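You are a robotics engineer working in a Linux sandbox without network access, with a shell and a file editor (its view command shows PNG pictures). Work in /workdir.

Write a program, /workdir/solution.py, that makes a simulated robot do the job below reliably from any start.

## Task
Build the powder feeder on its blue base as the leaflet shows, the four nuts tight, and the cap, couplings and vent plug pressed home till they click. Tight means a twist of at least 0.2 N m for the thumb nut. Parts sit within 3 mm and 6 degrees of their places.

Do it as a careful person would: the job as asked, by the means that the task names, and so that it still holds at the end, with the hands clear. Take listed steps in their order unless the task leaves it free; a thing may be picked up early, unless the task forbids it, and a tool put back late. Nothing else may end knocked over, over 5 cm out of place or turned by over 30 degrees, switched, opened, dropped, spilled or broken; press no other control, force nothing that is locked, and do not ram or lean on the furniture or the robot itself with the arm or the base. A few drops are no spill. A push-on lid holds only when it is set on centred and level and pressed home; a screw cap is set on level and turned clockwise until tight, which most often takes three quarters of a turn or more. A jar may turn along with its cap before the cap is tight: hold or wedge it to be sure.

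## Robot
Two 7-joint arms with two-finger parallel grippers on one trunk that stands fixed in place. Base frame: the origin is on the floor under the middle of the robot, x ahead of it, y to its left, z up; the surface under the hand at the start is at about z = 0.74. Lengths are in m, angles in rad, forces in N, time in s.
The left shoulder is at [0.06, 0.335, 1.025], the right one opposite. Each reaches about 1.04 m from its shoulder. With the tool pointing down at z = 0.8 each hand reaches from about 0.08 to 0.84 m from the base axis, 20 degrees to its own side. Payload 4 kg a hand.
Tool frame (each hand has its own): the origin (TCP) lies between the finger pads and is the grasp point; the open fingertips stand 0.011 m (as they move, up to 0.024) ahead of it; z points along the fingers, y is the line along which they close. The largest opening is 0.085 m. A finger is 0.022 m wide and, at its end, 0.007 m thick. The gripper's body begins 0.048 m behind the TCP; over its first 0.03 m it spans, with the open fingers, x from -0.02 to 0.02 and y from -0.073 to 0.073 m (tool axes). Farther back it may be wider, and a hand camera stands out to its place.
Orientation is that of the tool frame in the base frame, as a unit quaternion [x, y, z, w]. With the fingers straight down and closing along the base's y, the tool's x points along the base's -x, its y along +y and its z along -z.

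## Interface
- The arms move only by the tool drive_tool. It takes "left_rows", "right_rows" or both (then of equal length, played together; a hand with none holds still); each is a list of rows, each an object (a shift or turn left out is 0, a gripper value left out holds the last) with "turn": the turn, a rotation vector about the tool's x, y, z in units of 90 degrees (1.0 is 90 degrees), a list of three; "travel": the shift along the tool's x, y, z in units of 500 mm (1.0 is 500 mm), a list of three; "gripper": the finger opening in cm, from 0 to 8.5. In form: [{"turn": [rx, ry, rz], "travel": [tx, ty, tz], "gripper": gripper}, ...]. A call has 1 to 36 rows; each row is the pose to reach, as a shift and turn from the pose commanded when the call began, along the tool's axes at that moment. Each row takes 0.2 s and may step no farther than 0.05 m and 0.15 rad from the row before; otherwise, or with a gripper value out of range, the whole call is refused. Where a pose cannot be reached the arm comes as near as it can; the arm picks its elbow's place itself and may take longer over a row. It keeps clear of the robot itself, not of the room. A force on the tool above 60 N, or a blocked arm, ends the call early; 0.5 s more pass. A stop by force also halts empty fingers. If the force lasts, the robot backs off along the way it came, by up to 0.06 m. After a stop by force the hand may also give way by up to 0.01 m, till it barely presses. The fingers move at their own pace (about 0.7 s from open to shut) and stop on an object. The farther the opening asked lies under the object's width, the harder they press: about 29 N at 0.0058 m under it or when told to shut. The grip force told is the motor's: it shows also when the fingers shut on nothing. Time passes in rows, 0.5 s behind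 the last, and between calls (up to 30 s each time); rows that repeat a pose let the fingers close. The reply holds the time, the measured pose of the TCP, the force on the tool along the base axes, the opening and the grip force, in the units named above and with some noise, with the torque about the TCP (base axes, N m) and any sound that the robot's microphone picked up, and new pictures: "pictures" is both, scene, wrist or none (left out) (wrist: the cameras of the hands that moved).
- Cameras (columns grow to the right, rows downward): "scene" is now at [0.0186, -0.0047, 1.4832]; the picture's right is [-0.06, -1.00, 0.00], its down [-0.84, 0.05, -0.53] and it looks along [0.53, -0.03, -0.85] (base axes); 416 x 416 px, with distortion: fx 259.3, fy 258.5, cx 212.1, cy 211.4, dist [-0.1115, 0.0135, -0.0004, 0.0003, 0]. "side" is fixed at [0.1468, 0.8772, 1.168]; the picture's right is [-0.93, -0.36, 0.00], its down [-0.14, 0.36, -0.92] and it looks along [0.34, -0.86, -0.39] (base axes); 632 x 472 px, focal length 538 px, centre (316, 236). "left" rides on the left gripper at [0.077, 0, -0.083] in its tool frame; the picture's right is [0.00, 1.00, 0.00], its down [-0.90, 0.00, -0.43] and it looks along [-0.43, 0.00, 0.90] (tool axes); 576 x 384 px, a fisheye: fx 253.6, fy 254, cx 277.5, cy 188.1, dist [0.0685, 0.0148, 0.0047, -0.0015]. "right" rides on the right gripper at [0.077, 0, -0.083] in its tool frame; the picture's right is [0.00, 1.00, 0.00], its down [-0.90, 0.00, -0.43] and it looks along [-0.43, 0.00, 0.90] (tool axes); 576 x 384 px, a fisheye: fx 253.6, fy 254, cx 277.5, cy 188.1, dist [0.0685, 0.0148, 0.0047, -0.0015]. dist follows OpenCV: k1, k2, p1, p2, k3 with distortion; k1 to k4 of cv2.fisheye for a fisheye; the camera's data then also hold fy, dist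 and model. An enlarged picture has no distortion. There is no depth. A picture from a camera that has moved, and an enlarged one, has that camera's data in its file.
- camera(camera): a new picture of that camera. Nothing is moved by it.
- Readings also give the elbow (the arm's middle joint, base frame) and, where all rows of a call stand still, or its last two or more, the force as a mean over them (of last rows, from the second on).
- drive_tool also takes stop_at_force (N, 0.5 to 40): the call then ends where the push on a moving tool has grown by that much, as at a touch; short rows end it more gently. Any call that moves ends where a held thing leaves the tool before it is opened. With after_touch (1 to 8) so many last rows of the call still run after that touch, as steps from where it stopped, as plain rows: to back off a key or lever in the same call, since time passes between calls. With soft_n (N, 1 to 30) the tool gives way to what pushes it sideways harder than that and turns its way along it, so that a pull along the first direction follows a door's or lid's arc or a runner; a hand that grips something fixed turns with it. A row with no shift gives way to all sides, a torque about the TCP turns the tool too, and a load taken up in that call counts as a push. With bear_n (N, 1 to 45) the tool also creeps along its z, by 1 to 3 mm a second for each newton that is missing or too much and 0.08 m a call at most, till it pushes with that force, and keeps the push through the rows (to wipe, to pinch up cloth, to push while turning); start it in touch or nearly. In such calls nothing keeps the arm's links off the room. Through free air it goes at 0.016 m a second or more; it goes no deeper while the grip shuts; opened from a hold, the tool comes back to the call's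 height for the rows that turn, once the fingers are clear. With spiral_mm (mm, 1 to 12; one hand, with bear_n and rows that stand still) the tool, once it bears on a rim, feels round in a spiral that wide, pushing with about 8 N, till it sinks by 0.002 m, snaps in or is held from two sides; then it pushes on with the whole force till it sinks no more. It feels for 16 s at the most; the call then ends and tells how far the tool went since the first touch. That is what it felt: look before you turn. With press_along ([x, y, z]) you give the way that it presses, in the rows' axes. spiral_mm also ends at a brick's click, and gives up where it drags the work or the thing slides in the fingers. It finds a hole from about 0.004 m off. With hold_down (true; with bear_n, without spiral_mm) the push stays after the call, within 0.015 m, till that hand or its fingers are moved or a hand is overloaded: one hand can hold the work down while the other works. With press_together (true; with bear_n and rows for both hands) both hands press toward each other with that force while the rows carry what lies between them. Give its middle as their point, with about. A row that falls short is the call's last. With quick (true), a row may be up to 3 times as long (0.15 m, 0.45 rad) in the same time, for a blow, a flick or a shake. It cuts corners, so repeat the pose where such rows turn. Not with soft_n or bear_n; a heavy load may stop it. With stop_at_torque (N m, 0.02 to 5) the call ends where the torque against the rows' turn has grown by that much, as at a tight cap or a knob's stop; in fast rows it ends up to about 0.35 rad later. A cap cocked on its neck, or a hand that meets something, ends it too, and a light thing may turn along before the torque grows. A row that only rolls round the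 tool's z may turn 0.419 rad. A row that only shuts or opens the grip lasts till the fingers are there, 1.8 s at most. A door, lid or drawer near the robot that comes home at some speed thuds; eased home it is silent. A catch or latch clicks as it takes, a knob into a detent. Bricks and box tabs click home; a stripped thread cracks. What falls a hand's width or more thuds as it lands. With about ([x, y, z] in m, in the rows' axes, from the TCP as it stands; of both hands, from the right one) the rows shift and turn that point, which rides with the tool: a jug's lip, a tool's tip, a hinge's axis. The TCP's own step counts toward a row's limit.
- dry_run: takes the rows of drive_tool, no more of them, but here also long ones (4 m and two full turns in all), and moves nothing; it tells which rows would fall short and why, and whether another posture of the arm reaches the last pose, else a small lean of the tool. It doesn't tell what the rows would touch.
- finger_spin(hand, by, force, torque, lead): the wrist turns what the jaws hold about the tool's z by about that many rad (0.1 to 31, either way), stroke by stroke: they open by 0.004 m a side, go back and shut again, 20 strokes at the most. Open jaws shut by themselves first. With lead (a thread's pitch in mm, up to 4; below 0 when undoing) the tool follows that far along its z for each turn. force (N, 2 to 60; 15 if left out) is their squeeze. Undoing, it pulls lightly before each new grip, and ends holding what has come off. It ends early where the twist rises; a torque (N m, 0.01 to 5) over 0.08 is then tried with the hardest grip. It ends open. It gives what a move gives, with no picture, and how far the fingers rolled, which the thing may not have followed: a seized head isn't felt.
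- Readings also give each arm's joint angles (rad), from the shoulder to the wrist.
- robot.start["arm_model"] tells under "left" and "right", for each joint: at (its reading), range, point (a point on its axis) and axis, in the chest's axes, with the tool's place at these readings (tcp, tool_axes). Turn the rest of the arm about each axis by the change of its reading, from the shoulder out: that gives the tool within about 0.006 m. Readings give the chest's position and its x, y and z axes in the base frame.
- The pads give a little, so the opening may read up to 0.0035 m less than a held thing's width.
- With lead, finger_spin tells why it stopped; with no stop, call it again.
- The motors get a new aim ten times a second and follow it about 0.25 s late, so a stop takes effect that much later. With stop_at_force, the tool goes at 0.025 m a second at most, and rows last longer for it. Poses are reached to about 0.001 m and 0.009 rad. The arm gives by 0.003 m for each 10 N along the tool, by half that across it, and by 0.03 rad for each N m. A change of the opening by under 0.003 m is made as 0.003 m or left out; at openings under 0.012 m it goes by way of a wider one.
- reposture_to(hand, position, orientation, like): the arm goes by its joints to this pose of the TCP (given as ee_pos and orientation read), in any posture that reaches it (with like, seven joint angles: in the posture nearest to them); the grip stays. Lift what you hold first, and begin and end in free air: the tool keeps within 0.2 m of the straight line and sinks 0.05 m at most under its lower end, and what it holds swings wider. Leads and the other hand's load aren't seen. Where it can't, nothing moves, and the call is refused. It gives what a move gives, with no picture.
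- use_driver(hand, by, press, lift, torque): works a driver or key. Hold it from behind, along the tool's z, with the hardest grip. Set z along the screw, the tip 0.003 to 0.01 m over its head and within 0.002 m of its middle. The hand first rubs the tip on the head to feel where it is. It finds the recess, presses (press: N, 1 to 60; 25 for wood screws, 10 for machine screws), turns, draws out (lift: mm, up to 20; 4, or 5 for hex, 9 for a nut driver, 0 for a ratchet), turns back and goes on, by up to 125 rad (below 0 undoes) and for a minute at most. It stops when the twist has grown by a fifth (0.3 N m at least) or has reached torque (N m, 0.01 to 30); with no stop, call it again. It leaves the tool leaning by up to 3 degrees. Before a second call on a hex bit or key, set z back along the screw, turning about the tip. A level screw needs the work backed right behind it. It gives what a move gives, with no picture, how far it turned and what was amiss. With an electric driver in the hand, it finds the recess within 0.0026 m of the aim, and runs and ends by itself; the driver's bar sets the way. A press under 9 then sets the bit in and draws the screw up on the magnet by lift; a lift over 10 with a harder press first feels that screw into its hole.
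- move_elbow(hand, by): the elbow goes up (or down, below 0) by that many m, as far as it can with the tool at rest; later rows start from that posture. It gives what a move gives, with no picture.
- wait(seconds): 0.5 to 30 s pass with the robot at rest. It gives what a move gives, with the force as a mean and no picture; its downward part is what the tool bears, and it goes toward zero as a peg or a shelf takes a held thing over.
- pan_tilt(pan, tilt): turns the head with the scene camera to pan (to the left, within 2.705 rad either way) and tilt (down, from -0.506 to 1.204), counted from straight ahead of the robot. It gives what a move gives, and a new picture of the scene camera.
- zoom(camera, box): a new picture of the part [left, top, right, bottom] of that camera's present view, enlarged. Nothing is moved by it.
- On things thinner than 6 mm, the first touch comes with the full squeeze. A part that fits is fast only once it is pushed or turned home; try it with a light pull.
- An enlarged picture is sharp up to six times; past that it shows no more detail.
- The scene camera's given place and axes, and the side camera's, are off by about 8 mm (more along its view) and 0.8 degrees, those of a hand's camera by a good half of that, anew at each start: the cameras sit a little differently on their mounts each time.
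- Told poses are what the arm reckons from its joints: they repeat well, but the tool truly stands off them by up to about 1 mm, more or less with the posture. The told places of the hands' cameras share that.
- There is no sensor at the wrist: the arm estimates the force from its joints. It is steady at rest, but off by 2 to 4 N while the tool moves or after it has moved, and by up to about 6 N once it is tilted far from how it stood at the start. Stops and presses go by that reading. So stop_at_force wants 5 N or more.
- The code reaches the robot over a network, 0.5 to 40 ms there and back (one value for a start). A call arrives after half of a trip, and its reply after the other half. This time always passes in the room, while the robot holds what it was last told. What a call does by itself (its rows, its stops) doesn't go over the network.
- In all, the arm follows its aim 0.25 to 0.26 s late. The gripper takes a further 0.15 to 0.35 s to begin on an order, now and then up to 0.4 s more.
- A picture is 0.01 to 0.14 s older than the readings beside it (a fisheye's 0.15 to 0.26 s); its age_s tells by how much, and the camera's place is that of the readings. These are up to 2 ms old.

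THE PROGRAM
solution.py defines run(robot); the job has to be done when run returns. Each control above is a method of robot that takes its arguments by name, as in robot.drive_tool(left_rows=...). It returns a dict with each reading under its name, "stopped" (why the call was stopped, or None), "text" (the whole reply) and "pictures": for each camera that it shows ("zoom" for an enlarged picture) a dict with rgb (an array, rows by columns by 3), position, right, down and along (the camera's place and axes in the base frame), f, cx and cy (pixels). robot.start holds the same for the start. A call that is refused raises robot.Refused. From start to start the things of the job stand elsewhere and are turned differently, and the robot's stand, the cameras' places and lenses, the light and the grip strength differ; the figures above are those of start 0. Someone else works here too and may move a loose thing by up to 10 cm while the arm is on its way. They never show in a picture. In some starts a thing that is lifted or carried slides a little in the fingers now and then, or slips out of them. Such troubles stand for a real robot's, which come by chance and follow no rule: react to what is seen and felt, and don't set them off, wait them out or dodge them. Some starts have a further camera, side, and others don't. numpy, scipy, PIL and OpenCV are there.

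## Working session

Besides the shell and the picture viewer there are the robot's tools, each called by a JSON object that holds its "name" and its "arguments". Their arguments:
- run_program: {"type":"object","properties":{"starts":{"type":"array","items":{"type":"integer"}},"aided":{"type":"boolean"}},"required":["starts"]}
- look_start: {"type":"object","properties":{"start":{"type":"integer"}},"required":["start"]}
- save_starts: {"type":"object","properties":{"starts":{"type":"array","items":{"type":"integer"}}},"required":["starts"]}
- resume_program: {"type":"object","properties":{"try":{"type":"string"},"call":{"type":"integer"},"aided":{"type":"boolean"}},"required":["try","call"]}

Start 0 reads:
time: 0.0
left_ee_pos: [0.4429, 0.1238, 1.0408]
left_orientation: [-0.001, 1.0, 0.0, 0.0]
left_wrist_force: [0.0, 0.0, 0.0]
left_ft_torque: [0.0, 0.0, 0.0]
left_grip_width: 0.0852
left_grasp_force: 0.1
left_joint angles: [0.023, 0.393, -0.689, 1.48, 0.253, 1.358, 2.412]
left_elbow: [0.218, 0.3332, 1.4151]
right_ee_pos: [0.4531, -0.2992, 1.0563]
right_orientation: [-0.002, 1.0, 0.001, 0.001]
right_wrist_force: [0.0, 0.0, 0.0]
right_ft_torque: [0.0, 0.0, 0.0]
right_grip_width: 0.0852
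right_grasp_force: 0.1
right_joint angles: [-0.801, 0.621, -1.511, 1.562, 0.621, 1.541, 2.428]
right_elbow: [0.2191, -0.51, 1.3707]
chest position: [-0.0001, 0.0, 1.0246]
chest axes: [[1.0, 0.0004, 0.0], [-0.0004, 1.0, 0.0], [0.0, 0.0, 1.0]]
head pan, tilt: [-0.063, 1.007]
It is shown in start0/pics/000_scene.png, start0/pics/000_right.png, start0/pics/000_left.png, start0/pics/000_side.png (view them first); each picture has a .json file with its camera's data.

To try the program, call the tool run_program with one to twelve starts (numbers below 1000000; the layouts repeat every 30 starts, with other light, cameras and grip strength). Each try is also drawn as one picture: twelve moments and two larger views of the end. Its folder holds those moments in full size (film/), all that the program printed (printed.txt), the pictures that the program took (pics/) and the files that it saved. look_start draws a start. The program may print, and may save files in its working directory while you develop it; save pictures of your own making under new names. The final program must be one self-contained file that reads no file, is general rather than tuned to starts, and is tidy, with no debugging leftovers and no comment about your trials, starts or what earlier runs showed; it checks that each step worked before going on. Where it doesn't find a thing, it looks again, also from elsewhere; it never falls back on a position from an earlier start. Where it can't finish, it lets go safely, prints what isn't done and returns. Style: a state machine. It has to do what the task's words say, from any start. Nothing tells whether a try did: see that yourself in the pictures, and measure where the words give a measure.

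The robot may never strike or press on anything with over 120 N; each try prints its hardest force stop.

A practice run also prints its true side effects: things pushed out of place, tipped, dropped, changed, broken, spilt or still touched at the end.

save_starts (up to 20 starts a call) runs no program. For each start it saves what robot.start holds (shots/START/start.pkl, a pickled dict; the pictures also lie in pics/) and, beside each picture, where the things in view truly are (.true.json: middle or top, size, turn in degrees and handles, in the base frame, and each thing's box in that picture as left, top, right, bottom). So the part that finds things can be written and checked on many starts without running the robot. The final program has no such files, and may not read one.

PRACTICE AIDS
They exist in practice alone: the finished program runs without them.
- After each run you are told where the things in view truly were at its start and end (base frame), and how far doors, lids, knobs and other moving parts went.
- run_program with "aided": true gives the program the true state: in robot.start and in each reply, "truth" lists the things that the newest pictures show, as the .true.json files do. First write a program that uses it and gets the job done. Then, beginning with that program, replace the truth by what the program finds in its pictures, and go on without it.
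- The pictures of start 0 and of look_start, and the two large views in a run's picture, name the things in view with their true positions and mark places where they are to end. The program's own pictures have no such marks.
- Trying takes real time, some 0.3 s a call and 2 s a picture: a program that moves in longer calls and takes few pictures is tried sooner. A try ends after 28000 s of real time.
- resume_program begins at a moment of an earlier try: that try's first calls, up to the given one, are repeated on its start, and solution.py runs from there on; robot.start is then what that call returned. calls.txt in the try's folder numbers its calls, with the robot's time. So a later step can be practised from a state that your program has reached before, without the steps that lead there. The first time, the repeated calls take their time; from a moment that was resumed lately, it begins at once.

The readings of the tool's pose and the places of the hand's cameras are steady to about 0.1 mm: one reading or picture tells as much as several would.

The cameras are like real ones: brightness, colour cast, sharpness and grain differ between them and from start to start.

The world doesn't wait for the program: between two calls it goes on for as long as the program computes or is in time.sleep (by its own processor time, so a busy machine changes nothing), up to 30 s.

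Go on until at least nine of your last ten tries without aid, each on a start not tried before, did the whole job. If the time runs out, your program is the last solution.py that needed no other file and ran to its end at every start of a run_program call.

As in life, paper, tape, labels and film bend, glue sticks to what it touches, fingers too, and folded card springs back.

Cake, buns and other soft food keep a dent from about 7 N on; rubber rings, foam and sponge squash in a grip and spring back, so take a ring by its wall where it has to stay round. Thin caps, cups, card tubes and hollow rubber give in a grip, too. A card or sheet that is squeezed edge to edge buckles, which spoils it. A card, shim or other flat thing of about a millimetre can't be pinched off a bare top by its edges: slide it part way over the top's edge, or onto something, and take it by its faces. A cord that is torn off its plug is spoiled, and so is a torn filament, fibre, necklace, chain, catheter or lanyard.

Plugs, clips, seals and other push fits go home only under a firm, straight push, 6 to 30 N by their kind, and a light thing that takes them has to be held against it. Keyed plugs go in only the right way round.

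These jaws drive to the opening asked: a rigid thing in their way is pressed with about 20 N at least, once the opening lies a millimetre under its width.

```bash
cd /workdir; ls -laR . | head -50; nproc; free -g; python3 -V
```

```text
.:
total 16
drwxr-xr-x  4 agent agent 4096 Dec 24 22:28 .
drwxr-xr-x 22 root  root  4096 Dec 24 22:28 ..
drwxr-xr-x  2 agent agent 4096 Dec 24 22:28 pics
drwxr-xr-x  3 agent agent 4096 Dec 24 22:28 start0

./pics:
total 8
drwxr-xr-x 2 agent agent 4096 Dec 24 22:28 .
drwxr-xr-x 4 agent agent 4096 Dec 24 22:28 ..

./start0:
total 12
drwxr-xr-x 3 agent agent 4096 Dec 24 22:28 .
drwxr-xr-x 4 agent agent 4096 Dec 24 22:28 ..
drwxr-xr-x 2 agent agent 4096 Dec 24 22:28 pics

./start0/pics:
total 1408
drwxr-xr-x 2 agent agent   4096 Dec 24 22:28 .
drwxr-xr-x 3 agent agent   4096 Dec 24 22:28 ..
-rw-r--r-- 1 agent agent    269 Jan  1  1970 000_left.json
-rw-r--r-- 1 agent agent 304270 Jan  1  1970 000_left.png
-rw-r--r-- 1 agent agent    270 Jan  1  1970 000_right.json
-rw-r--r-- 1 agent agent 341157 Jan  1  1970 000_right.png
-rw-r--r-- 1 agent agent    275 Jan  1  1970 000_scene.json
-rw-r--r-- 1 agent agent 289174 Jan  1  1970 000_scene.png
-rw-r--r-- 1 agent agent    196 Jan  1  1970 000_side.json
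-rw-r--r-- 1 agent agent 475001 Jan  1  1970 000_side.png
2
               total        used        free      shared  buff/cache   available
Mem:               3           0           3           0           0           3
Swap:              0           0           0
Python 3.13.15
```

View /workdir/start0/pics/000_scene.png

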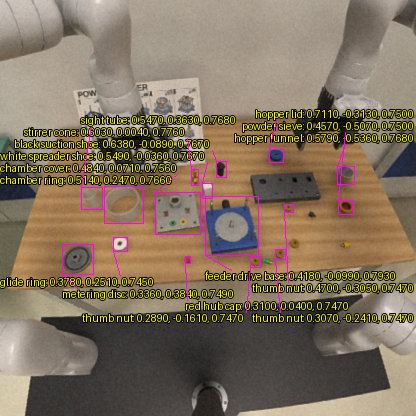

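View /workdir/start0/pics/000_side.png

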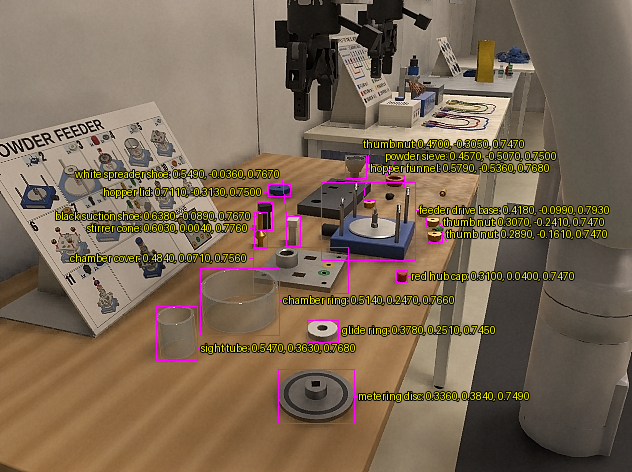

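View /workdir/start0/pics/000_left.png

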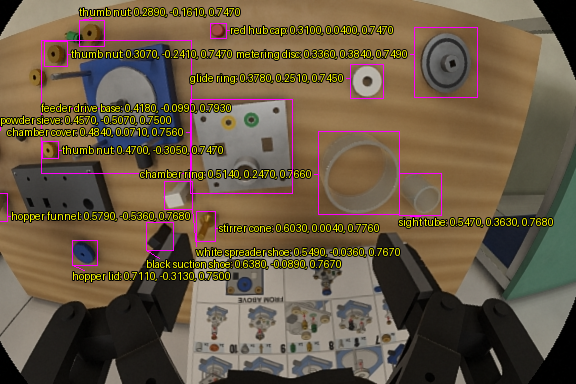

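View /workdir/start0/pics/000_right.png

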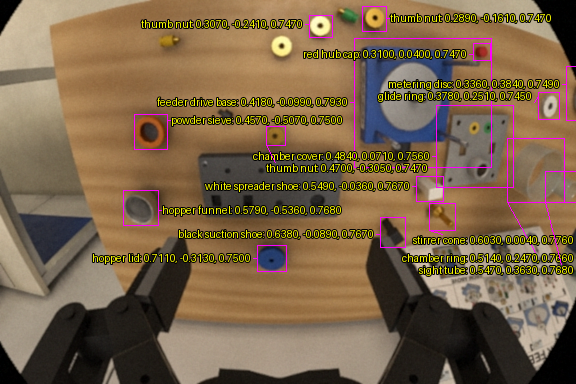

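{"name": "save_starts", "arguments": {"starts": [0,1,2,3,4,5,6,7,8,9,10,11,12,13,14,15,16,17,18,19]}}

```text
shots/0: start.pkl, pics/000_scene.true.json, pics/000_right.true.json, pics/000_left.true.json, pics/000_side.true.json
shots/1: start.pkl, pics/000_scene.true.json, pics/000_right.true.json, pics/000_left.true.json, pics/000_side.true.json
shots/2: start.pkl, pics/000_scene.true.json, pics/000_right.true.json, pics/000_left.true.json, pics/000_side.true.json
shots/3: start.pkl, pics/000_scene.true.json, pics/000_right.true.json, pics/000_left.true.json, pics/000_side.true.json
shots/4: start.pkl, pics/000_scene.true.json, pics/000_right.true.json, pics/000_left.true.json, pics/000_side.true.json
shots/5: start.pkl, pics/000_scene.true.json, pics/000_right.true.json, pics/000_left.true.json, pics/000_side.true.json
shots/6: start.pkl, pics/000_scene.true.json, pics/000_right.true.json, pics/000_left.true.json, pics/000_side.true.json
shots/7: start.pkl, pics/000_scene.true.json, pics/000_right.true.json, pics/000_left.true.json, pics/000_side.true.json
shots/8: start.pkl, pics/000_scene.true.json, pics/000_right.true.json, pics/000_left.true.json, pics/000_side.true.json
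shots/9: start.pkl, pics/000_scene.true.json, pics/000_right.true.json, pics/000_left.true.json, pics/000_side.true.json
shots/10: start.pkl, pics/000_scene.true.json, pics/000_right.true.json, pics/000_left.true.json, pics/000_side.true.json
shots/11: start.pkl, pics/000_scene.true.json, pics/000_right.true.json, pics/000_left.true.json, pics/000_side.true.json
shots/12: start.pkl, pics/000_scene.true.json, pics/000_right.true.json, pics/000_left.true.json, pics/000_side.true.json
shots/13: start.pkl, pics/000_scene.true.json, pics/000_right.true.json, pics/000_left.true.json, pics/000_side.true.json
shots/14: start.pkl, pics/000_scene.true.json, pics/000_right.true.json, pics/000_left.true.json, pics/000_side.true.json
shots/15: start.pkl, pics/000_scene.true.json, pics/000_right.true.json, pics/000_left.true.json, pics/000_side.true.json
shots/16: start.pkl, pics/000_scene.true.json, pics/000_right.true.json, pics/000_left.true.json, pics/000_side.true.json
shots/17: start.pkl, pics/000_scene.true.json, pics/000_right.true.json, pics/000_left.true.json, pics/000_side.true.json
shots/18: start.pkl, pics/000_scene.true.json, pics/000_right.true.json, pics/000_left.true.json, pics/000_side.true.json
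shots/19: start.pkl, pics/000_scene.true.json, pics/000_right.true.json, pics/000_left.true.json, pics/000_side.true.json
```

```bash
cd /workdir; cat start0/pics/*.json; python3 -c "import cv2, scipy, numpy, PIL; print(cv2.__version__, scipy.__version__, numpy.__version__, PIL.__version__)"; pip list 2>/dev/null; which gcc g++ cc
```

```text
{"position": [0.366, 0.1239, 1.1233], "right": [-0.0021, 1.0, -0.0004], "down": [0.9023, 0.0021, 0.431], "along": [0.431, 0.0006, -0.9023], "f": 253.6, "cx": 277.5, "cy": 188.1, "fy": 254.0, "dist": [0.0685, 0.0148, 0.0047, -0.0015], "model": "fisheye", "age_s": 0.227}{"position": [0.3764, -0.2987, 1.1396], "right": [-0.0039, 1.0, 0.0005], "down": [0.9014, 0.0034, 0.433], "along": [0.433, 0.0022, -0.9014], "f": 253.6, "cx": 277.5, "cy": 188.1, "fy": 254.0, "dist": [0.0685, 0.0148, 0.0047, -0.0015], "model": "fisheye", "age_s": 0.159}{"position": [0.0186, -0.0047, 1.4832], "right": [-0.0627, -0.998, 0.0], "down": [-0.8438, 0.053, -0.534], "along": [0.533, -0.0335, -0.8455], "f": 259.3, "cx": 212.1, "cy": 211.4, "fy": 258.5, "dist": [-0.1115, 0.0135, -0.0004, 0.0003, 0], "model": "radial", "age_s": 0.038}{"position": [0.1468, 0.8772, 1.168], "right": [-0.9314, -0.3641, 0.0], "down": [-0.1402, 0.3585, -0.9229], "along": [0.336, -0.8596, -0.385], "f": 537.6, "cx": 316.0, "cy": 236.0, "age_s": 0.099}4.12.0 1.16.1 2.3.5 12.3.0which: no gcc in (/usr/local/sbin:/usr/local/bin:/usr/sbin:/usr/bin:/sbin:/bin)
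which: no g++ in (/usr/local/sbin:/usr/local/bin:/usr/sbin:/usr/bin:/sbin:/bin)
which: no cc in (/usr/local/sbin:/usr/local/bin:/usr/sbin:/usr/bin:/sbin:/bin)
```

```bash
cd /workdir; ls -R shots/0; cat shots/0/pics/000_scene.true.json; echo; python3 -c "
import pickle
d=pickle.load(open('shots/0/start.pkl','rb'))
for k,v in d.items():
    if k=='pictures':
        for c,p in v.items(): print(c,{a:(b if a!='rgb' else b.shape) for a,b in p.items()})
    else: print(k,repr(v))
"
```

```text
shots/0:
pics
start.pkl

shots/0/pics:
000_left.json
000_left.png
000_left.true.json
000_right.json
000_right.png
000_right.true.json
000_scene.json
000_scene.png
000_scene.true.json
000_side.json
000_side.png
000_side.true.json
{"time_s": 0.0, "things": [{"name": "feeder drive base", "centre": [0.418, -0.099, 0.793], "size": [0.18, 0.144, 0.107], "yaw": 4.0, "tilt": 0, "foot_top_z": [0.74, 0.847], "box": [205, 196, 258, 255]}, {"name": "glide ring", "centre": [0.378, 0.251, 0.745], "size": [0.044, 0.044, 0.01], "yaw": 87.0, "tilt": 0, "foot_top_z": [0.74, 0.75], "box": [113, 237, 127, 251]}, {"name": "metering disc", "centre": [0.336, 0.384, 0.749], "size": [0.092, 0.092, 0.019], "yaw": -155.0, "tilt": 0, "foot_top_z": [0.74, 0.759], "box": [62, 244, 93, 274]}, {"name": "chamber ring", "centre": [0.514, 0.247, 0.766], "size": [0.116, 0.116, 0.052], "yaw": 96.0, "tilt": 0, "foot_top_z": [0.74, 0.792], "box": [104, 186, 143, 223]}, {"name": "chamber cover", "centre": [0.484, 0.071, 0.756], "size": [0.136, 0.136, 0.032], "yaw": -84.0, "tilt": 0, "foot_top_z": [0.74, 0.772], "box": [155, 192, 200, 234]}, {"name": "white spreader shoe", "centre": [0.549, -0.036, 0.767], "size": [0.022, 0.028, 0.055], "yaw": 12.0, "tilt": 0, "foot_top_z": [0.74, 0.795], "box": [202, 183, 212, 198]}, {"name":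 "black suction shoe", "centre": [0.638, -0.089, 0.767], "size": [0.022, 0.028, 0.055], "yaw": 132.0, "tilt": 0, "foot_top_z": [0.74, 0.795], "box": [216, 161, 226, 177]}, {"name": "hopper funnel", "centre": [0.579, -0.536, 0.768], "size": [0.058, 0.058, 0.056], "yaw": 176.0, "tilt": 0, "foot_top_z": [0.74, 0.796], "box": [337, 166, 354, 184]}, {"name": "stirrer cone", "centre": [0.603, 0.004, 0.776], "size": [0.026, 0.026, 0.073], "yaw": -147.0, "tilt": 0, "foot_top_z": [0.74, 0.813], "box": [191, 169, 198, 185]}, {"name": "sight tube", "centre": [0.547, 0.363, 0.768], "size": [0.05, 0.05, 0.056], "yaw": -105.0, "tilt": 0, "foot_top_z": [0.74, 0.796], "box": [81, 187, 102, 209]}, {"name": "powder sieve", "centre": [0.457, -0.507, 0.75], "size": [0.052, 0.052, 0.02], "yaw": -44.0, "tilt": 0, "foot_top_z": [0.74, 0.76], "box": [338, 200, 353, 214]}, {"name": "hopper lid", "centre": [0.711, -0.313, 0.75], "size": [0.056, 0.056, 0.02], "yaw": 27.0, "tilt": 0, "foot_top_z": [0.74, 0.76], "box": [269, 149, 283, 162]}, {"name": "red hub cap", "centre": [0.31, 0.04, 0.747], "size": [0.018, 0.018, 0.014], "yaw": -86.0, "tilt": 0, "foot_top_z": [0.74, 0.754], "box": [185, 256, 190, 263]}, {"name": "thumb nut", "centre": [0.47, -0.305, 0.747], "size": [0.028, 0.028, 0.015], "yaw": -135.0, "tilt": 0, "foot_top_z": [0.74, 0.755], "box": [284, 204, 293, 212]}, {"name": "thumb nut", "centre": [0.307, -0.241, 0.747], "size": [0.028, 0.028, 0.015], "yaw": 141.0, "tilt": 0, "foot_top_z": [0.74, 0.755], "box": [275, 249, 285, 259]}, {"name": "thumb nut", "centre": [0.289, -0.161, 0.747], "size": [0.028, 0.028, 0.015], "yaw": -4.0, "tilt": 0, "foot_top_z": [0.74, 0.755], "box": [250, 256, 260, 267]}]}
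stopped None
text 'time: 0.0\nleft_ee_pos: [0.4429, 0.1238, 1.0408]\nleft_orientation: [-0.001, 1.0, 0.0, 0.0]\nleft_wrist_force: [0.0, 0.0, 0.0]\nleft_ft_torque: [0.0, 0.0, 0.0]\nleft_grip_width: 0.0852\nleft_grasp_force: 0.1\nleft_joint angles: [0.023, 0.393, -0.689, 1.48, 0.253, 1.358, 2.412]\nleft_elbow: [0.218, 0.3332, 1.4151]\nright_ee_pos: [0.4531, -0.2992, 1.0563]\nright_orientation: [-0.002, 1.0, 0.001, 0.001]\nright_wrist_force: [0.0, 0.0, 0.0]\nright_ft_torque: [0.0, 0.0, 0.0]\nright_grip_width: 0.0852\nright_grasp_force: 0.1\nright_joint angles: [-0.801, 0.621, -1.511, 1.562, 0.621, 1.541, 2.428]\nright_elbow: [0.2191, -0.51, 1.3707]\nchest position: [-0.0001, 0.0, 1.0246]\nchest axes: [[1.0, 0.0004, 0.0], [-0.0004, 1.0, 0.0], [0.0, 0.0, 1.0]]\nhead pan, tilt: [-0.063, 1.007]'
time 0.0
left_ee_pos [0.4429, 0.1238, 1.0408]
left_orientation [-0.001, 1.0, 0.0, 0.0]
left_wrist_force [0.0, 0.0, 0.0]
left_ft_torque [0.0, 0.0, 0.0]
left_grip_width 0.0852
left_grasp_force 0.1
left_joint angles [0.023, 0.393, -0.689, 1.48, 0.253, 1.358, 2.412]
left_elbow [0.218, 0.3332, 1.4151]
right_ee_pos [0.4531, -0.2992, 1.0563]
right_orientation [-0.002, 1.0, 0.001, 0.001]
right_wrist_force [0.0, 0.0, 0.0]
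right_ft_torque [0.0, 0.0, 0.0]
right_grip_width 0.0852
right_grasp_force 0.1
right_joint angles [-0.801, 0.621, -1.511, 1.562, 0.621, 1.541, 2.428]
right_elbow [0.2191, -0.51, 1.3707]
chest position [-0.0001, 0.0, 1.0246]
chest axes [[1.0, 0.0004, 0.0], [-0.0004, 1.0, 0.0], [0.0, 0.0, 1.0]]
head pan, tilt [-0.063, 1.007]
scene {'position': array([ 0.0186, -0.0047,  1.4832]), 'right': array([-0.0627, -0.998 ,  0.    ]), 'down': array([-0.8438,  0.053 , -0.534 ]), 'along': array([ 0.533 , -0.0335, -0.8455]), 'f': 259.3, 'cx': 212.1, 'cy': 211.4, 'fy': 258.5, 'dist': array([-0.1115,  0.0135, -0.0004,  0.0003,  0.    ]), 'model': 'radial', 'age_s': 0.038, 'rgb': (416, 416, 3)}
right {'position': array([ 0.3764, -0.2987,  1.1396]), 'right': array([-3.9e-03,  1.0e+00,  5.0e-04]), 'down': array([0.9014, 0.0034, 0.433 ]), 'along': array([ 0.433 ,  0.0022, -0.9014]), 'f': 253.6, 'cx': 277.5, 'cy': 188.1, 'fy': 254.0, 'dist': array([ 0.0685,  0.0148,  0.0047, -0.0015]), 'model': 'fisheye', 'age_s': 0.159, 'rgb': (384, 576, 3)}
left {'position': array([0.366 , 0.1239, 1.1233]), 'right': array([-2.1e-03,  1.0e+00, -4.0e-04]), 'down': array([0.9023, 0.0021, 0.431 ]), 'along': array([ 4.310e-01,  6.000e-04, -9.023e-01]), 'f': 253.6, 'cx': 277.5, 'cy': 188.1, 'fy': 254.0, 'dist': array([ 0.0685,  0.0148,  0.0047, -0.0015]), 'model': 'fisheye', 'age_s': 0.227, 'rgb': (384, 576, 3)}
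side {'position': array([0.1468, 0.8772, 1.168 ]), 'right': array([-0.9314, -0.3641,  0.    ]), 'down': array([-0.1402,  0.3585, -0.9229]), 'along': array([ 0.336 , -0.8596, -0.385 ]), 'f': 537.6, 'cx': 316.0, 'cy': 236.0, 'age_s': 0.099, 'rgb': (472, 632, 3)}
arm_model {'left': {'at': [0.02304, 0.3934, -0.68958, 1.47969, 0.2522, 1.35874, 2.41274], 'range': [[-3.05433, 3.05433], [-2.19911, 2.19911], [-3.05433, 3.05433], [0.03491, 2.53073], [-3.05433, 3.05433], [-2.04204, 2.04204], [-3.05433, 3.05433]], 'point': [[0.06, 0.33, -0.1284], [0.0601, 0.3354, 0.0], [0.1409, 0.3399, 0.1943], [0.2176, 0.3332, 0.3902], [0.3659, 0.1928, 0.3479], [0.4431, 0.1237, 0.3256], [0.443, 0.1236, 0.1581]], 'axis': [[0.0, 0.0, -1.0], [0.0231, 0.9997, 0.0], [0.3832, -0.0088, 0.9236], [0.6053, 0.7577, -0.2439], [0.7297, -0.6506, -0.2104], [0.6655, 0.7464, 0.0001], [0.0001, 0.0001, -1.0]], 'slides': [False, False, False, False, False, False, False], 'tcp': [0.443, 0.1236, 0.0161], 'tool_axes': [[-1.0, -0.0008, -0.0001], [-0.0008, 1.0, 0.0001], [0.0001, 0.0001, -1.0]]}, 'right': {'at': [-0.80128, 0.62134, -1.51146, 1.5619, 0.62081, 1.5413, 2.4281], 'range': [[-3.05433, 3.05433], [-2.19911, 2.19911], [-3.05433, 3.05433], [0.03491, 2.53073], [-3.05433, 3.05433], [-2.04204, 2.04204], [-3.05433, 3.05433]], 'point': [[0.06, -0.33, -0.1284], [0.0561, -0.3337, 0.0], [0.1368, -0.4261, 0.1711], [0.2187, -0.5101, 0.3458], [0.3725, -0.3693, 0.3439], [0.4523, -0.2997, 0.341], [0.4525, -0.2994, 0.1735]], 'axis': [[0.0, 0.0, 1.0], [0.7182, 0.6958, 0.0], [-0.405, 0.418, -0.8131], [-0.5222, 0.6242, 0.5811], [-0.754, -0.6563, 0.0273], [-0.6565, 0.7543, -0.0006], [-0.002, -0.001, 1.0]], 'slides': [False, False, False, False, False, False, False], 'tcp': [0.4528, -0.2992, 0.0315], 'tool_axes': [[-1.0, -0.0027, -0.002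], [-0.0027, 1.0, 0.001], [0.002, 0.001, -1.0]]}}
```

{"name": "save_starts", "arguments": {"starts": [20,21,22,23,24,25,26,27,28,29]}}

```text
shots/20: start.pkl, pics/000_scene.true.json, pics/000_right.true.json, pics/000_left.true.json, pics/000_side.true.json
shots/21: start.pkl, pics/000_scene.true.json, pics/000_right.true.json, pics/000_left.true.json, pics/000_side.true.json
shots/22: start.pkl, pics/000_scene.true.json, pics/000_right.true.json, pics/000_left.true.json, pics/000_side.true.json
shots/23: start.pkl, pics/000_scene.true.json, pics/000_right.true.json, pics/000_left.true.json, pics/000_side.true.json
shots/24: start.pkl, pics/000_scene.true.json, pics/000_right.true.json, pics/000_left.true.json, pics/000_side.true.json
shots/25: start.pkl, pics/000_scene.true.json, pics/000_right.true.json, pics/000_left.true.json, pics/000_side.true.json
shots/26: start.pkl, pics/000_scene.true.json, pics/000_right.true.json, pics/000_left.true.json, pics/000_side.true.json
shots/27: start.pkl, pics/000_scene.true.json, pics/000_right.true.json, pics/000_left.true.json, pics/000_side.true.json
shots/28: start.pkl, pics/000_scene.true.json, pics/000_right.true.json, pics/000_left.true.json, pics/000_side.true.json
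shots/29: start.pkl, pics/000_scene.true.json, pics/000_right.true.json, pics/000_left.true.json, pics/000_side.true.json
```

```bash
cd /workdir
python3 - <<'E'
import json,glob,pickle
for s in [0,1,2,3]:
    T={}
    for f in glob.glob(f'shots/{s}/pics/*.true.json'):
        for t in json.load(open(f))['things']:
            T[(t['name'],tuple(t['centre']))]=t
    print(s)
    for k,t in T.items(): print('  ',{a:b for a,b in t.items() if a not in('box',)}) if s==0 or 'base' in k[0] else None
    print(len(T),sorted(set(k[0] for k in T)))
for s in range(30):
    d=pickle.load(open(f'shots/{s}/start.pkl','rb'))
    T={}
    for f in glob.glob(f'shots/{s}/pics/*.true.json'):
        for t in json.load(open(f))['things']:
            T[(t['name'],tuple(t['centre']))]=t
    b=[t for k,t in T.items() if 'base' in k[0]][0]
    print(s,list(d['pictures']),len(T),b['centre'],b['yaw'],b['foot_top_z'],d['left_ee_pos'],d['right_ee_pos'],d['head pan, tilt'],d['chest position'])
E
```

```text
0
   {'name': 'feeder drive base', 'centre': [0.418, -0.099, 0.793], 'size': [0.18, 0.144, 0.107], 'yaw': 4.0, 'tilt': 0, 'foot_top_z': [0.74, 0.847]}
   {'name': 'glide ring', 'centre': [0.378, 0.251, 0.745], 'size': [0.044, 0.044, 0.01], 'yaw': 87.0, 'tilt': 0, 'foot_top_z': [0.74, 0.75]}
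   {'name': 'metering disc', 'centre': [0.336, 0.384, 0.749], 'size': [0.092, 0.092, 0.019], 'yaw': -155.0, 'tilt': 0, 'foot_top_z': [0.74, 0.759]}
   {'name': 'chamber ring', 'centre': [0.514, 0.247, 0.766], 'size': [0.116, 0.116, 0.052], 'yaw': 96.0, 'tilt': 0, 'foot_top_z': [0.74, 0.792]}
   {'name': 'chamber cover', 'centre': [0.484, 0.071, 0.756], 'size': [0.136, 0.136, 0.032], 'yaw': -84.0, 'tilt': 0, 'foot_top_z': [0.74, 0.772]}
   {'name': 'white spreader shoe', 'centre': [0.549, -0.036, 0.767], 'size': [0.022, 0.028, 0.055], 'yaw': 12.0, 'tilt': 0, 'foot_top_z': [0.74, 0.795]}
   {'name': 'black suction shoe', 'centre': [0.638, -0.089, 0.767], 'size': [0.022, 0.028, 0.055], 'yaw': 132.0, 'tilt': 0, 'foot_top_z': [0.74, 0.795]}
   {'name': 'hopper funnel', 'centre': [0.579, -0.536, 0.768], 'size': [0.058, 0.058, 0.056], 'yaw': 176.0, 'tilt': 0, 'foot_top_z': [0.74, 0.796]}
   {'name': 'stirrer cone', 'centre': [0.603, 0.004, 0.776], 'size': [0.026, 0.026, 0.073], 'yaw': -147.0, 'tilt': 0, 'foot_top_z': [0.74, 0.813]}
   {'name': 'sight tube', 'centre': [0.547, 0.363, 0.768], 'size': [0.05, 0.05, 0.056], 'yaw': -105.0, 'tilt': 0, 'foot_top_z': [0.74, 0.796]}
   {'name': 'powder sieve', 'centre': [0.457, -0.507, 0.75], 'size': [0.052, 0.052, 0.02], 'yaw': -44.0, 'tilt': 0, 'foot_top_z': [0.74, 0.76]}
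   {'name': 'hopper lid', 'centre': [0.711, -0.313, 0.75], 'size': [0.056, 0.056, 0.02], 'yaw': 27.0, 'tilt': 0, 'foot_top_z': [0.74, 0.76]}
   {'name': 'red hub cap', 'centre': [0.31, 0.04, 0.747], 'size': [0.018, 0.018, 0.014], 'yaw': -86.0, 'tilt': 0, 'foot_top_z': [0.74, 0.754]}
   {'name': 'thumb nut', 'centre': [0.47, -0.305, 0.747], 'size': [0.028, 0.028, 0.015], 'yaw': -135.0, 'tilt': 0, 'foot_top_z': [0.74, 0.755]}
   {'name': 'thumb nut', 'centre': [0.307, -0.241, 0.747], 'size': [0.028, 0.028, 0.015], 'yaw': 141.0, 'tilt': 0, 'foot_top_z': [0.74, 0.755]}
   {'name': 'thumb nut', 'centre': [0.289, -0.161, 0.747], 'size': [0.028, 0.028, 0.015], 'yaw': -4.0, 'tilt': 0, 'foot_top_z': [0.74, 0.755]}
16 ['black suction shoe', 'chamber cover', 'chamber ring', 'feeder drive base', 'glide ring', 'hopper funnel', 'hopper lid', 'metering disc', 'powder sieve', 'red hub cap', 'sight tube', 'stirrer cone', 'thumb nut', 'white spreader shoe']
1
   {'name': 'feeder drive base', 'centre': [0.595, 0.018, 0.793], 'size': [0.18, 0.144, 0.107], 'yaw': -90.0, 'tilt': 0, 'foot_top_z': [0.74, 0.847]}
16 ['black suction shoe', 'chamber cover', 'chamber ring', 'feeder drive base', 'glide ring', 'hopper funnel', 'hopper lid', 'metering disc', 'powder sieve', 'red hub cap', 'sight tube', 'stirrer cone', 'thumb nut', 'white spreader shoe']
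2
   {'name': 'feeder drive base', 'centre': [0.535, 0.082, 0.793], 'size': [0.18, 0.144, 0.107], 'yaw': -90.0, 'tilt': 0, 'foot_top_z': [0.74, 0.847]}
16 ['black suction shoe', 'chamber cover', 'chamber ring', 'feeder drive base', 'glide ring', 'hopper funnel', 'hopper lid', 'metering disc', 'powder sieve', 'red hub cap', 'sight tube', 'stirrer cone', 'thumb nut', 'white spreader shoe']
3
   {'name': 'feeder drive base', 'centre': [0.575, -0.072, 0.793], 'size': [0.18, 0.144, 0.107], 'yaw': -90.0, 'tilt': 0, 'foot_top_z': [0.74, 0.847]}
16 ['black suction shoe', 'chamber cover', 'chamber ring', 'feeder drive base', 'glide ring', 'hopper funnel', 'hopper lid', 'metering disc', 'powder sieve', 'red hub cap', 'sight tube', 'stirrer cone', 'thumb nut', 'white spreader shoe']
0 ['scene', 'right', 'left', 'side'] 16 [0.418, -0.099, 0.793] 4.0 [0.74, 0.847] [0.4429, 0.1238, 1.0408] [0.4531, -0.2992, 1.0563] [-0.063, 1.007] [-0.0001, 0.0, 1.0246]
1 ['scene', 'right', 'left', 'side'] 16 [0.595, 0.018, 0.793] -90.0 [0.74, 0.847] [0.4453, 0.1141, 1.0996] [0.4495, -0.3058, 1.0622] [-0.014, 0.923] [0.0001, -0.0, 1.0248]
2 ['scene', 'right', 'left', 'side'] 16 [0.535, 0.082, 0.793] -90.0 [0.74, 0.847] [0.4155, 0.1976, 1.0784] [0.5178, -0.1644, 1.0028] [0.182, 0.948] [0.0003, -0.0, 1.0248]
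3 ['scene', 'right', 'left', 'side'] 16 [0.575, -0.072, 0.793] -90.0 [0.74, 0.847] [0.4446, 0.1152, 1.0382] [0.4908, -0.3893, 1.084] [-0.059, 0.986] [0.0, 0.0001, 1.0248]
4 ['scene', 'right', 'left', 'side'] 16 [0.559, 0.129, 0.793] 101.0 [0.74, 0.847] [0.461, 0.288, 1.0388] [0.5248, -0.1399, 1.0341] [0.251, 0.806] [-0.0001, 0.0002, 1.0249]
5 ['scene', 'right', 'left', 'side'] 16 [0.61, 0.095, 0.793] -92.0 [0.74, 0.847] [0.472, 0.2692, 1.0369] [0.5054, -0.2001, 1.0027] [0.262, 0.771] [-0.0, 0.0, 1.0249]
6 ['scene', 'right', 'left', 'side'] 16 [0.554, -0.07, 0.793] -91.0 [0.74, 0.847] [0.5364, 0.0871, 1.018] [0.4597, -0.3904, 1.0711] [-0.065, 1.019] [-0.0, 0.0002, 1.0248]
7 ['scene', 'right', 'left', 'side'] 16 [0.455, -0.042, 0.793] -1.0 [0.74, 0.847] [0.4309, 0.1603, 1.0545] [0.4871, -0.2416, 1.0002] [0.068, 1.133] [0.0, -0.0001, 1.0247]
8 ['scene', 'right', 'left', 'side'] 16 [0.585, -0.068, 0.793] -90.0 [0.74, 0.847] [0.4527, 0.0788, 1.0603] [0.4379, -0.3226, 1.0582] [-0.079, 0.848] [-0.0001, 0.0, 1.0249]
9 ['scene', 'right', 'left', 'side'] 16 [0.384, 0.112, 0.793] 94.0 [0.74, 0.847] [0.4318, 0.1588, 1.0516] [0.5162, -0.1694, 0.9999] [0.227, 1.196] [-0.0, 0.0001, 1.0247]
10 ['scene', 'right', 'left', 'side'] 16 [0.611, 0.042, 0.793] -92.0 [0.74, 0.847] [0.4247, 0.1758, 1.0714] [0.4827, -0.2501, 1.0032] [0.108, 1.004] [-0.0, -0.0001, 1.0247]
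11 ['scene', 'right', 'left', 'side'] 16 [0.484, -0.057, 0.793] 101.0 [0.74, 0.847] [0.5251, 0.1398, 1.0048] [0.4677, -0.2774, 1.0724] [-0.066, 1.164] [-0.0, 0.0, 1.0247]
12 ['scene', 'right', 'left', 'side'] 16 [0.403, 0.16, 0.793] 24.0 [0.74, 0.847] [0.5153, 0.1734, 1.0148] [0.4923, -0.2312, 1.0187] [0.356, 1.021] [-0.0002, -0.0, 1.0249]
13 ['scene', 'right', 'left', 'side'] 16 [0.504, 0.006, 0.793] -172.0 [0.74, 0.847] [0.4479, 0.1043, 1.0691] [0.4928, -0.229, 0.9999] [0.012, 0.988] [0.0, -0.0001, 1.0248]
14 ['scene', 'right', 'left', 'side'] 16 [0.643, 0.094, 0.793] 96.0 [0.74, 0.847] [0.438, 0.1404, 1.0812] [0.4736, -0.2666, 1.0091] [0.171, 1.016] [-0.0, -0.0001, 1.0248]
15 ['scene', 'right', 'left', 'side'] 16 [0.497, -0.001, 0.793] -95.0 [0.74, 0.847] [0.4271, 0.1701, 1.0669] [0.4806, -0.2543, 1.0635] [0.126, 1.161] [0.0001, 0.0001, 1.0248]
16 ['scene', 'right', 'left', 'side'] 16 [0.46, 0.055, 0.793] 116.0 [0.74, 0.847] [0.522, 0.1508, 1.0203] [0.5078, -0.1941, 1.0429] [0.215, 1.054] [-0.0001, -0.0, 1.0249]
17 ['scene', 'right', 'left', 'side'] 16 [0.659, 0.064, 0.793] -19.0 [0.74, 0.847] [0.4931, 0.2283, 1.0539] [0.476, -0.2623, 1.0461] [0.206, 0.869] [0.0, 0.0, 1.0246]
18 ['scene', 'right', 'left', 'side'] 16 [0.602, -0.048, 0.793] -81.0 [0.74, 0.847] [0.4448, 0.115, 1.0652] [0.4894, -0.3158, 0.9966] [0.033, 0.869] [-0.0001, 0.0001, 1.0247]
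19 ['scene', 'right', 'left', 'side'] 16 [0.366, 0.022, 0.793] 93.0 [0.74, 0.847] [0.4907, 0.2337, 1.0376] [0.4865, -0.2415, 0.9943] [0.033, 1.148] [-0.0, 0.0002, 1.0248]
20 ['scene', 'right', 'left', 'side'] 16 [0.464, 0.129, 0.793] -83.0 [0.74, 0.847] [0.4931, 0.44, 1.0318] [0.4522, -0.0818, 1.0452] [0.258, 1.037] [0.0001, -0.0, 1.0248]
21 ['scene', 'right', 'left', 'side'] 16 [0.635, -0.01, 0.793] -92.0 [0.74, 0.847] [0.4483, 0.1038, 1.086] [0.4797, -0.2558, 1.0425] [-0.099, 0.841] [-0.0, 0.0001, 1.025]
22 ['scene', 'right', 'left', 'side'] 16 [0.632, 0.131, 0.793] -89.0 [0.74, 0.847] [0.4981, 0.2174, 1.0261] [0.5005, -0.2123, 1.0533] [0.141, 0.784] [-0.0001, 0.0002, 1.0248]
23 ['scene', 'right', 'left', 'side'] 16 [0.536, 0.035, 0.793] -101.0 [0.74, 0.847] [0.5038, 0.2019, 1.0423] [0.4969, -0.2215, 1.0271] [0.091, 1.033] [0.0001, 0.0002, 1.0248]
24 ['scene', 'right', 'left', 'side'] 16 [0.633, -0.047, 0.793] -93.0 [0.74, 0.847] [0.5373, 0.0764, 1.0196] [0.4971, -0.3045, 1.0239] [-0.031, 0.949] [0.0003, -0.0, 1.0248]
25 ['scene', 'right', 'left', 'side'] 16 [0.535, 0.132, 0.793] -90.0 [0.74, 0.847] [0.473, 0.2673, 1.0812] [0.4457, -0.1139, 1.098] [0.236, 0.976] [-0.0002, -0.0, 1.0248]
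26 ['scene', 'right', 'left', 'side'] 16 [0.664, 0.123, 0.793] -2.0 [0.74, 0.847] [0.4492, 0.3061, 1.1018] [0.4447, -0.1172, 1.099] [0.166, 0.942] [-0.0, 0.0, 1.0248]
27 ['scene', 'right', 'left', 'side'] 16 [0.492, 0.07, 0.793] -175.0 [0.74, 0.847] [0.4944, 0.3177, 1.0012] [0.4486, -0.0998, 1.0795] [0.148, 0.993] [-0.0001, -0.0, 1.0247]
28 ['scene', 'right', 'left', 'side'] 16 [0.538, 0.031, 0.793] 3.0 [0.74, 0.847] [0.4954, 0.2233, 1.0624] [0.4433, -0.1235, 1.0441] [0.11, 0.984] [0.0001, 0.0, 1.0246]
29 ['scene', 'right', 'left', 'side'] 16 [0.478, 0.096, 0.793] -155.0 [0.74, 0.847] [0.4113, 0.2054, 1.1014] [0.5206, -0.1541, 1.0268] [0.154, 1.028] [0.0001, -0.0001, 1.0249]
```

```bash
cd /workdir; python3 - <<'E'
from PIL import Image
W=Image.new('RGB',(416*4,416*3))
for i in range(12):
    W.paste(Image.open(f'shots/{i}/pics/000_scene.png'),(416*(i%4),416*(i//4)))
W.save('/tmp/m.png')
E
```

```text
(no output)
```

View /tmp/m.png

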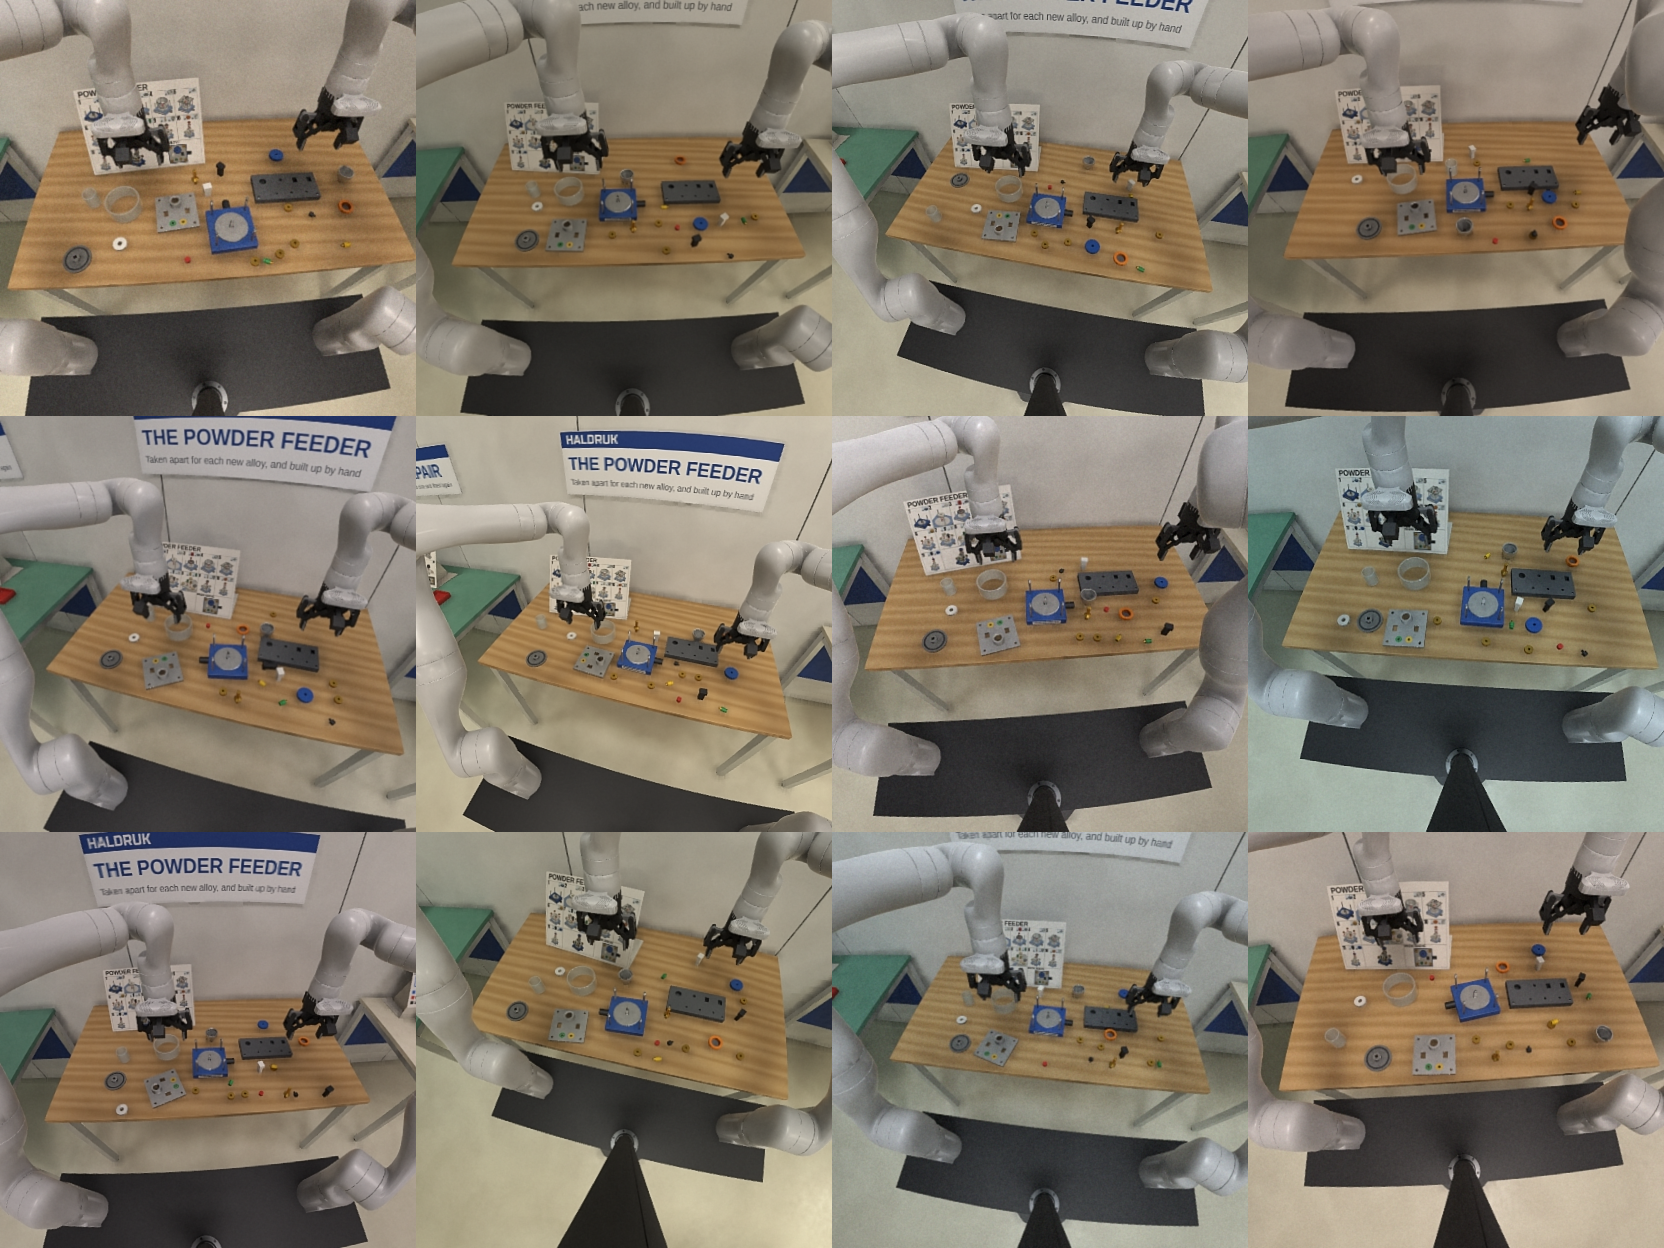

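```bash
cd /workdir; cat > solution.py <<'E'
import numpy as np, time
from PIL import Image
def run(robot):
    r=robot.drive_tool(left_rows=[{"travel":[0.02*i/0.5*0.5,0.04*i/0.5,0]} for i in range(1,9)],pictures="both")
    print(r['text'])
    r=robot.pan_tilt(pan=0.3,tilt=0.7)
    print(r['text'])
    t=time.time()
    for box in ([100,100,300,300],):
        r=robot.zoom(camera="scene",box=box)
        print(r['text'],{k:(v if k!='rgb' else v.shape) for k,v in r['pictures']['zoom'].items()},time.time()-t)
    for box in ([0,90,200,340],[0,100,110,230],[80,100,200,230],[0,210,130,340],[80,190,200,310]):
        r=robot.zoom(camera="side",box=box)
        print(r['text'],{k:(v if k!='rgb' else v.shape) for k,v in r['pictures']['zoom'].items()},time.time()-t)
E
```

```text
(no output)
```

{"name": "run_program", "arguments": {"starts": [0], "aided": true}}

```text
start 0: the program ran to its end; ended at 4 s after 8 calls; force stops 0; side effects: none; picture: runs/003_start0/film.png
truly, at the start (base frame, m): feeder drive base middle [0.418, -0.099, 0.793], turned 4.0 degrees; glide ring middle [0.378, 0.251, 0.745], turned 87.0 degrees; metering disc middle [0.336, 0.384, 0.749], turned -155.0 degrees; chamber ring middle [0.514, 0.247, 0.766], turned 96.0 degrees; chamber cover middle [0.484, 0.071, 0.756], turned -84.0 degrees; white spreader shoe middle [0.549, -0.036, 0.767], turned 12.0 degrees; black suction shoe middle [0.638, -0.089, 0.767], turned 132.0 degrees; hopper funnel middle [0.579, -0.536, 0.768], turned 176.0 degrees; stirrer cone middle [0.603, 0.004, 0.776], turned -147.0 degrees; sight tube middle [0.547, 0.363, 0.768], turned -105.0 degrees; powder sieve middle [0.457, -0.507, 0.75], turned -44.0 degrees; hopper lid middle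 [0.711, -0.313, 0.75], turned 27.0 degrees; red hub cap middle [0.31, 0.04, 0.747], turned -86.0 degrees; thumb nut middle [0.47, -0.305, 0.747], turned -135.0 degrees; thumb nut middle [0.307, -0.241, 0.747], turned 141.0 degrees; thumb nut middle [0.289, -0.161, 0.747], turned -4.0 degrees
truly, at the end (base frame, m): feeder drive base middle [0.418, -0.099, 0.793], turned 4.0 degrees; glide ring middle [0.378, 0.251, 0.745], turned 87.0 degrees; metering disc middle [0.336, 0.384, 0.749], turned -155.0 degrees; chamber ring middle [0.514, 0.247, 0.766], turned 96.0 degrees; chamber cover middle [0.484, 0.071, 0.756], turned -84.0 degrees; white spreader shoe middle [0.549, -0.036, 0.767], turned 12.0 degrees; black suction shoe middle [0.638, -0.089, 0.767], turned 132.0 degrees; hopper funnel middle [0.579, -0.536, 0.768], turned 176.0 degrees; stirrer cone middle [0.603, 0.004, 0.776], turned -147.0 degrees; sight tube middle [0.547, 0.363, 0.768], turned -105.0 degrees; powder sieve middle [0.457, -0.507, 0.75], turned -44.0 degrees; hopper lid middle [0.711, -0.313, 0.75], turned 27.0 degrees; red hub cap middle [0.31, 0.04, 0.747], turned -86.0 degrees; thumb nut middle [0.47, -0.305, 0.747], turned -135.0 degrees; thumb nut middle [0.307, -0.241, 0.747], turned 141.0 degrees; thumb nut middle [0.289, -0.161, 0.747], turned -4.0 degrees
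sp_force: 0.1
left_joint angles: [-1.508, 0.365, -1.504, 1.792, 0.375, 1.34, 3.06]
left_elbow: [0.0578, 0.4749, 1.4201]
right_ee_pos: [0.4531, -0.2995, 1.0562]
right_orientation: [-0.002, 1.0, 0.001, 0.001]
right_wrist_force: [-1.0, -0.5, 0.1]
right_ft_torque: [0.1, -0.09, 0.03]
right_grip_width: 0.0852
right_grasp_force: 0.0
right_joint angles: [-0.801, 0.621, -1.511, 1.562, 0.621, 1.541, 2.429]
right_elbow: [0.219, -0.5099, 1.3711]
chest position: [-0.0001, 0.0, 1.0246]
chest axes: [[1.0, 0.0, 0.0], [0.0, 1.0, 0.0], [0.0, 0.0, 1.0]]
head pan, tilt: [0.3, 0.702]
1.99 times; it has an f, cx and cy of its own {'position': array([0.0327, 0.0274, 1.509 ]), 'right': array([ 0.295 , -0.9555,  0.    ]), 'down': array([-0.6166, -0.1904, -0.7639]), 'along': array([ 0.7299,  0.2254, -0.6453]), 'f': 516.3, 'cx': 234.1, 'cy': 232.3, 'age_s': 0.033, 'rgb': (416, 416, 3)} 0.36710405349731445
1.89 times; it has an f, cx and cy of its own {'position': array([0.1468, 0.8772, 1.168 ]), 'right': array([-0.9314, -0.3641,  0.    ]), 'down': array([-0.1402,  0.3585, -0.9229]), 'along': array([ 0.336 , -0.8596, -0.385 ]), 'f': 1015.0, 'cx': 596.6, 'cy': 275.6, 'age_s': 0.038, 'rgb': (472, 632, 3)} 0.821969747543335
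3.63 times; it has an f, cx and cy of its own {'position': array([0.1468, 0.8772, 1.168 ]), 'right': array([-0.9314, -0.3641,  0.    ]), 'down': array([-0.1402,  0.3585, -0.9229]), 'along': array([ 0.336 , -0.8596, -0.385 ]), 'f': 1951.9, 'cx': 1147.3, 'cy': 493.8, 'age_s': 0.048, 'rgb': (472, 632, 3)} 1.206812858581543
3.63 times; it has an f, cx and cy of its own {'position': array([0.1468, 0.8772, 1.168 ]), 'right': array([-0.9314, -0.3641,  0.    ]), 'down': array([-0.1402,  0.3585, -0.9229]), 'along': array([ 0.336 , -0.8596, -0.385 ]), 'f': 1951.9, 'cx': 955.0, 'cy': 493.8, 'age_s': 0.068, 'rgb': (472, 632, 3)} 1.55086088180542
3.63 times; it has an f, cx and cy of its own {'position': array([0.1468, 0.8772, 1.168 ]), 'right': array([-0.9314, -0.3641,  0.    ]), 'down': array([-0.1402,  0.3585, -0.9229]), 'along': array([ 0.336 , -0.8596, -0.385 ]), 'f': 1951.9, 'cx': 1147.3, 'cy': 94.4, 'age_s': 0.078, 'rgb': (472, 632, 3)} 1.8719055652618408
3.93 times; it has an f, cx and cy of its own {'position': array([0.1468, 0.8772, 1.168 ]), 'right': array([-0.9314, -0.3641,  0.    ]), 'down': array([-0.1402,  0.3585, -0.9229]), 'along': array([ 0.336 , -0.8596, -0.385 ]), 'f': 2114.6, 'cx': 1008.3, 'cy': 180.9, 'age_s': 0.098, 'rgb': (472, 632, 3)} 2.1993496417999268
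```

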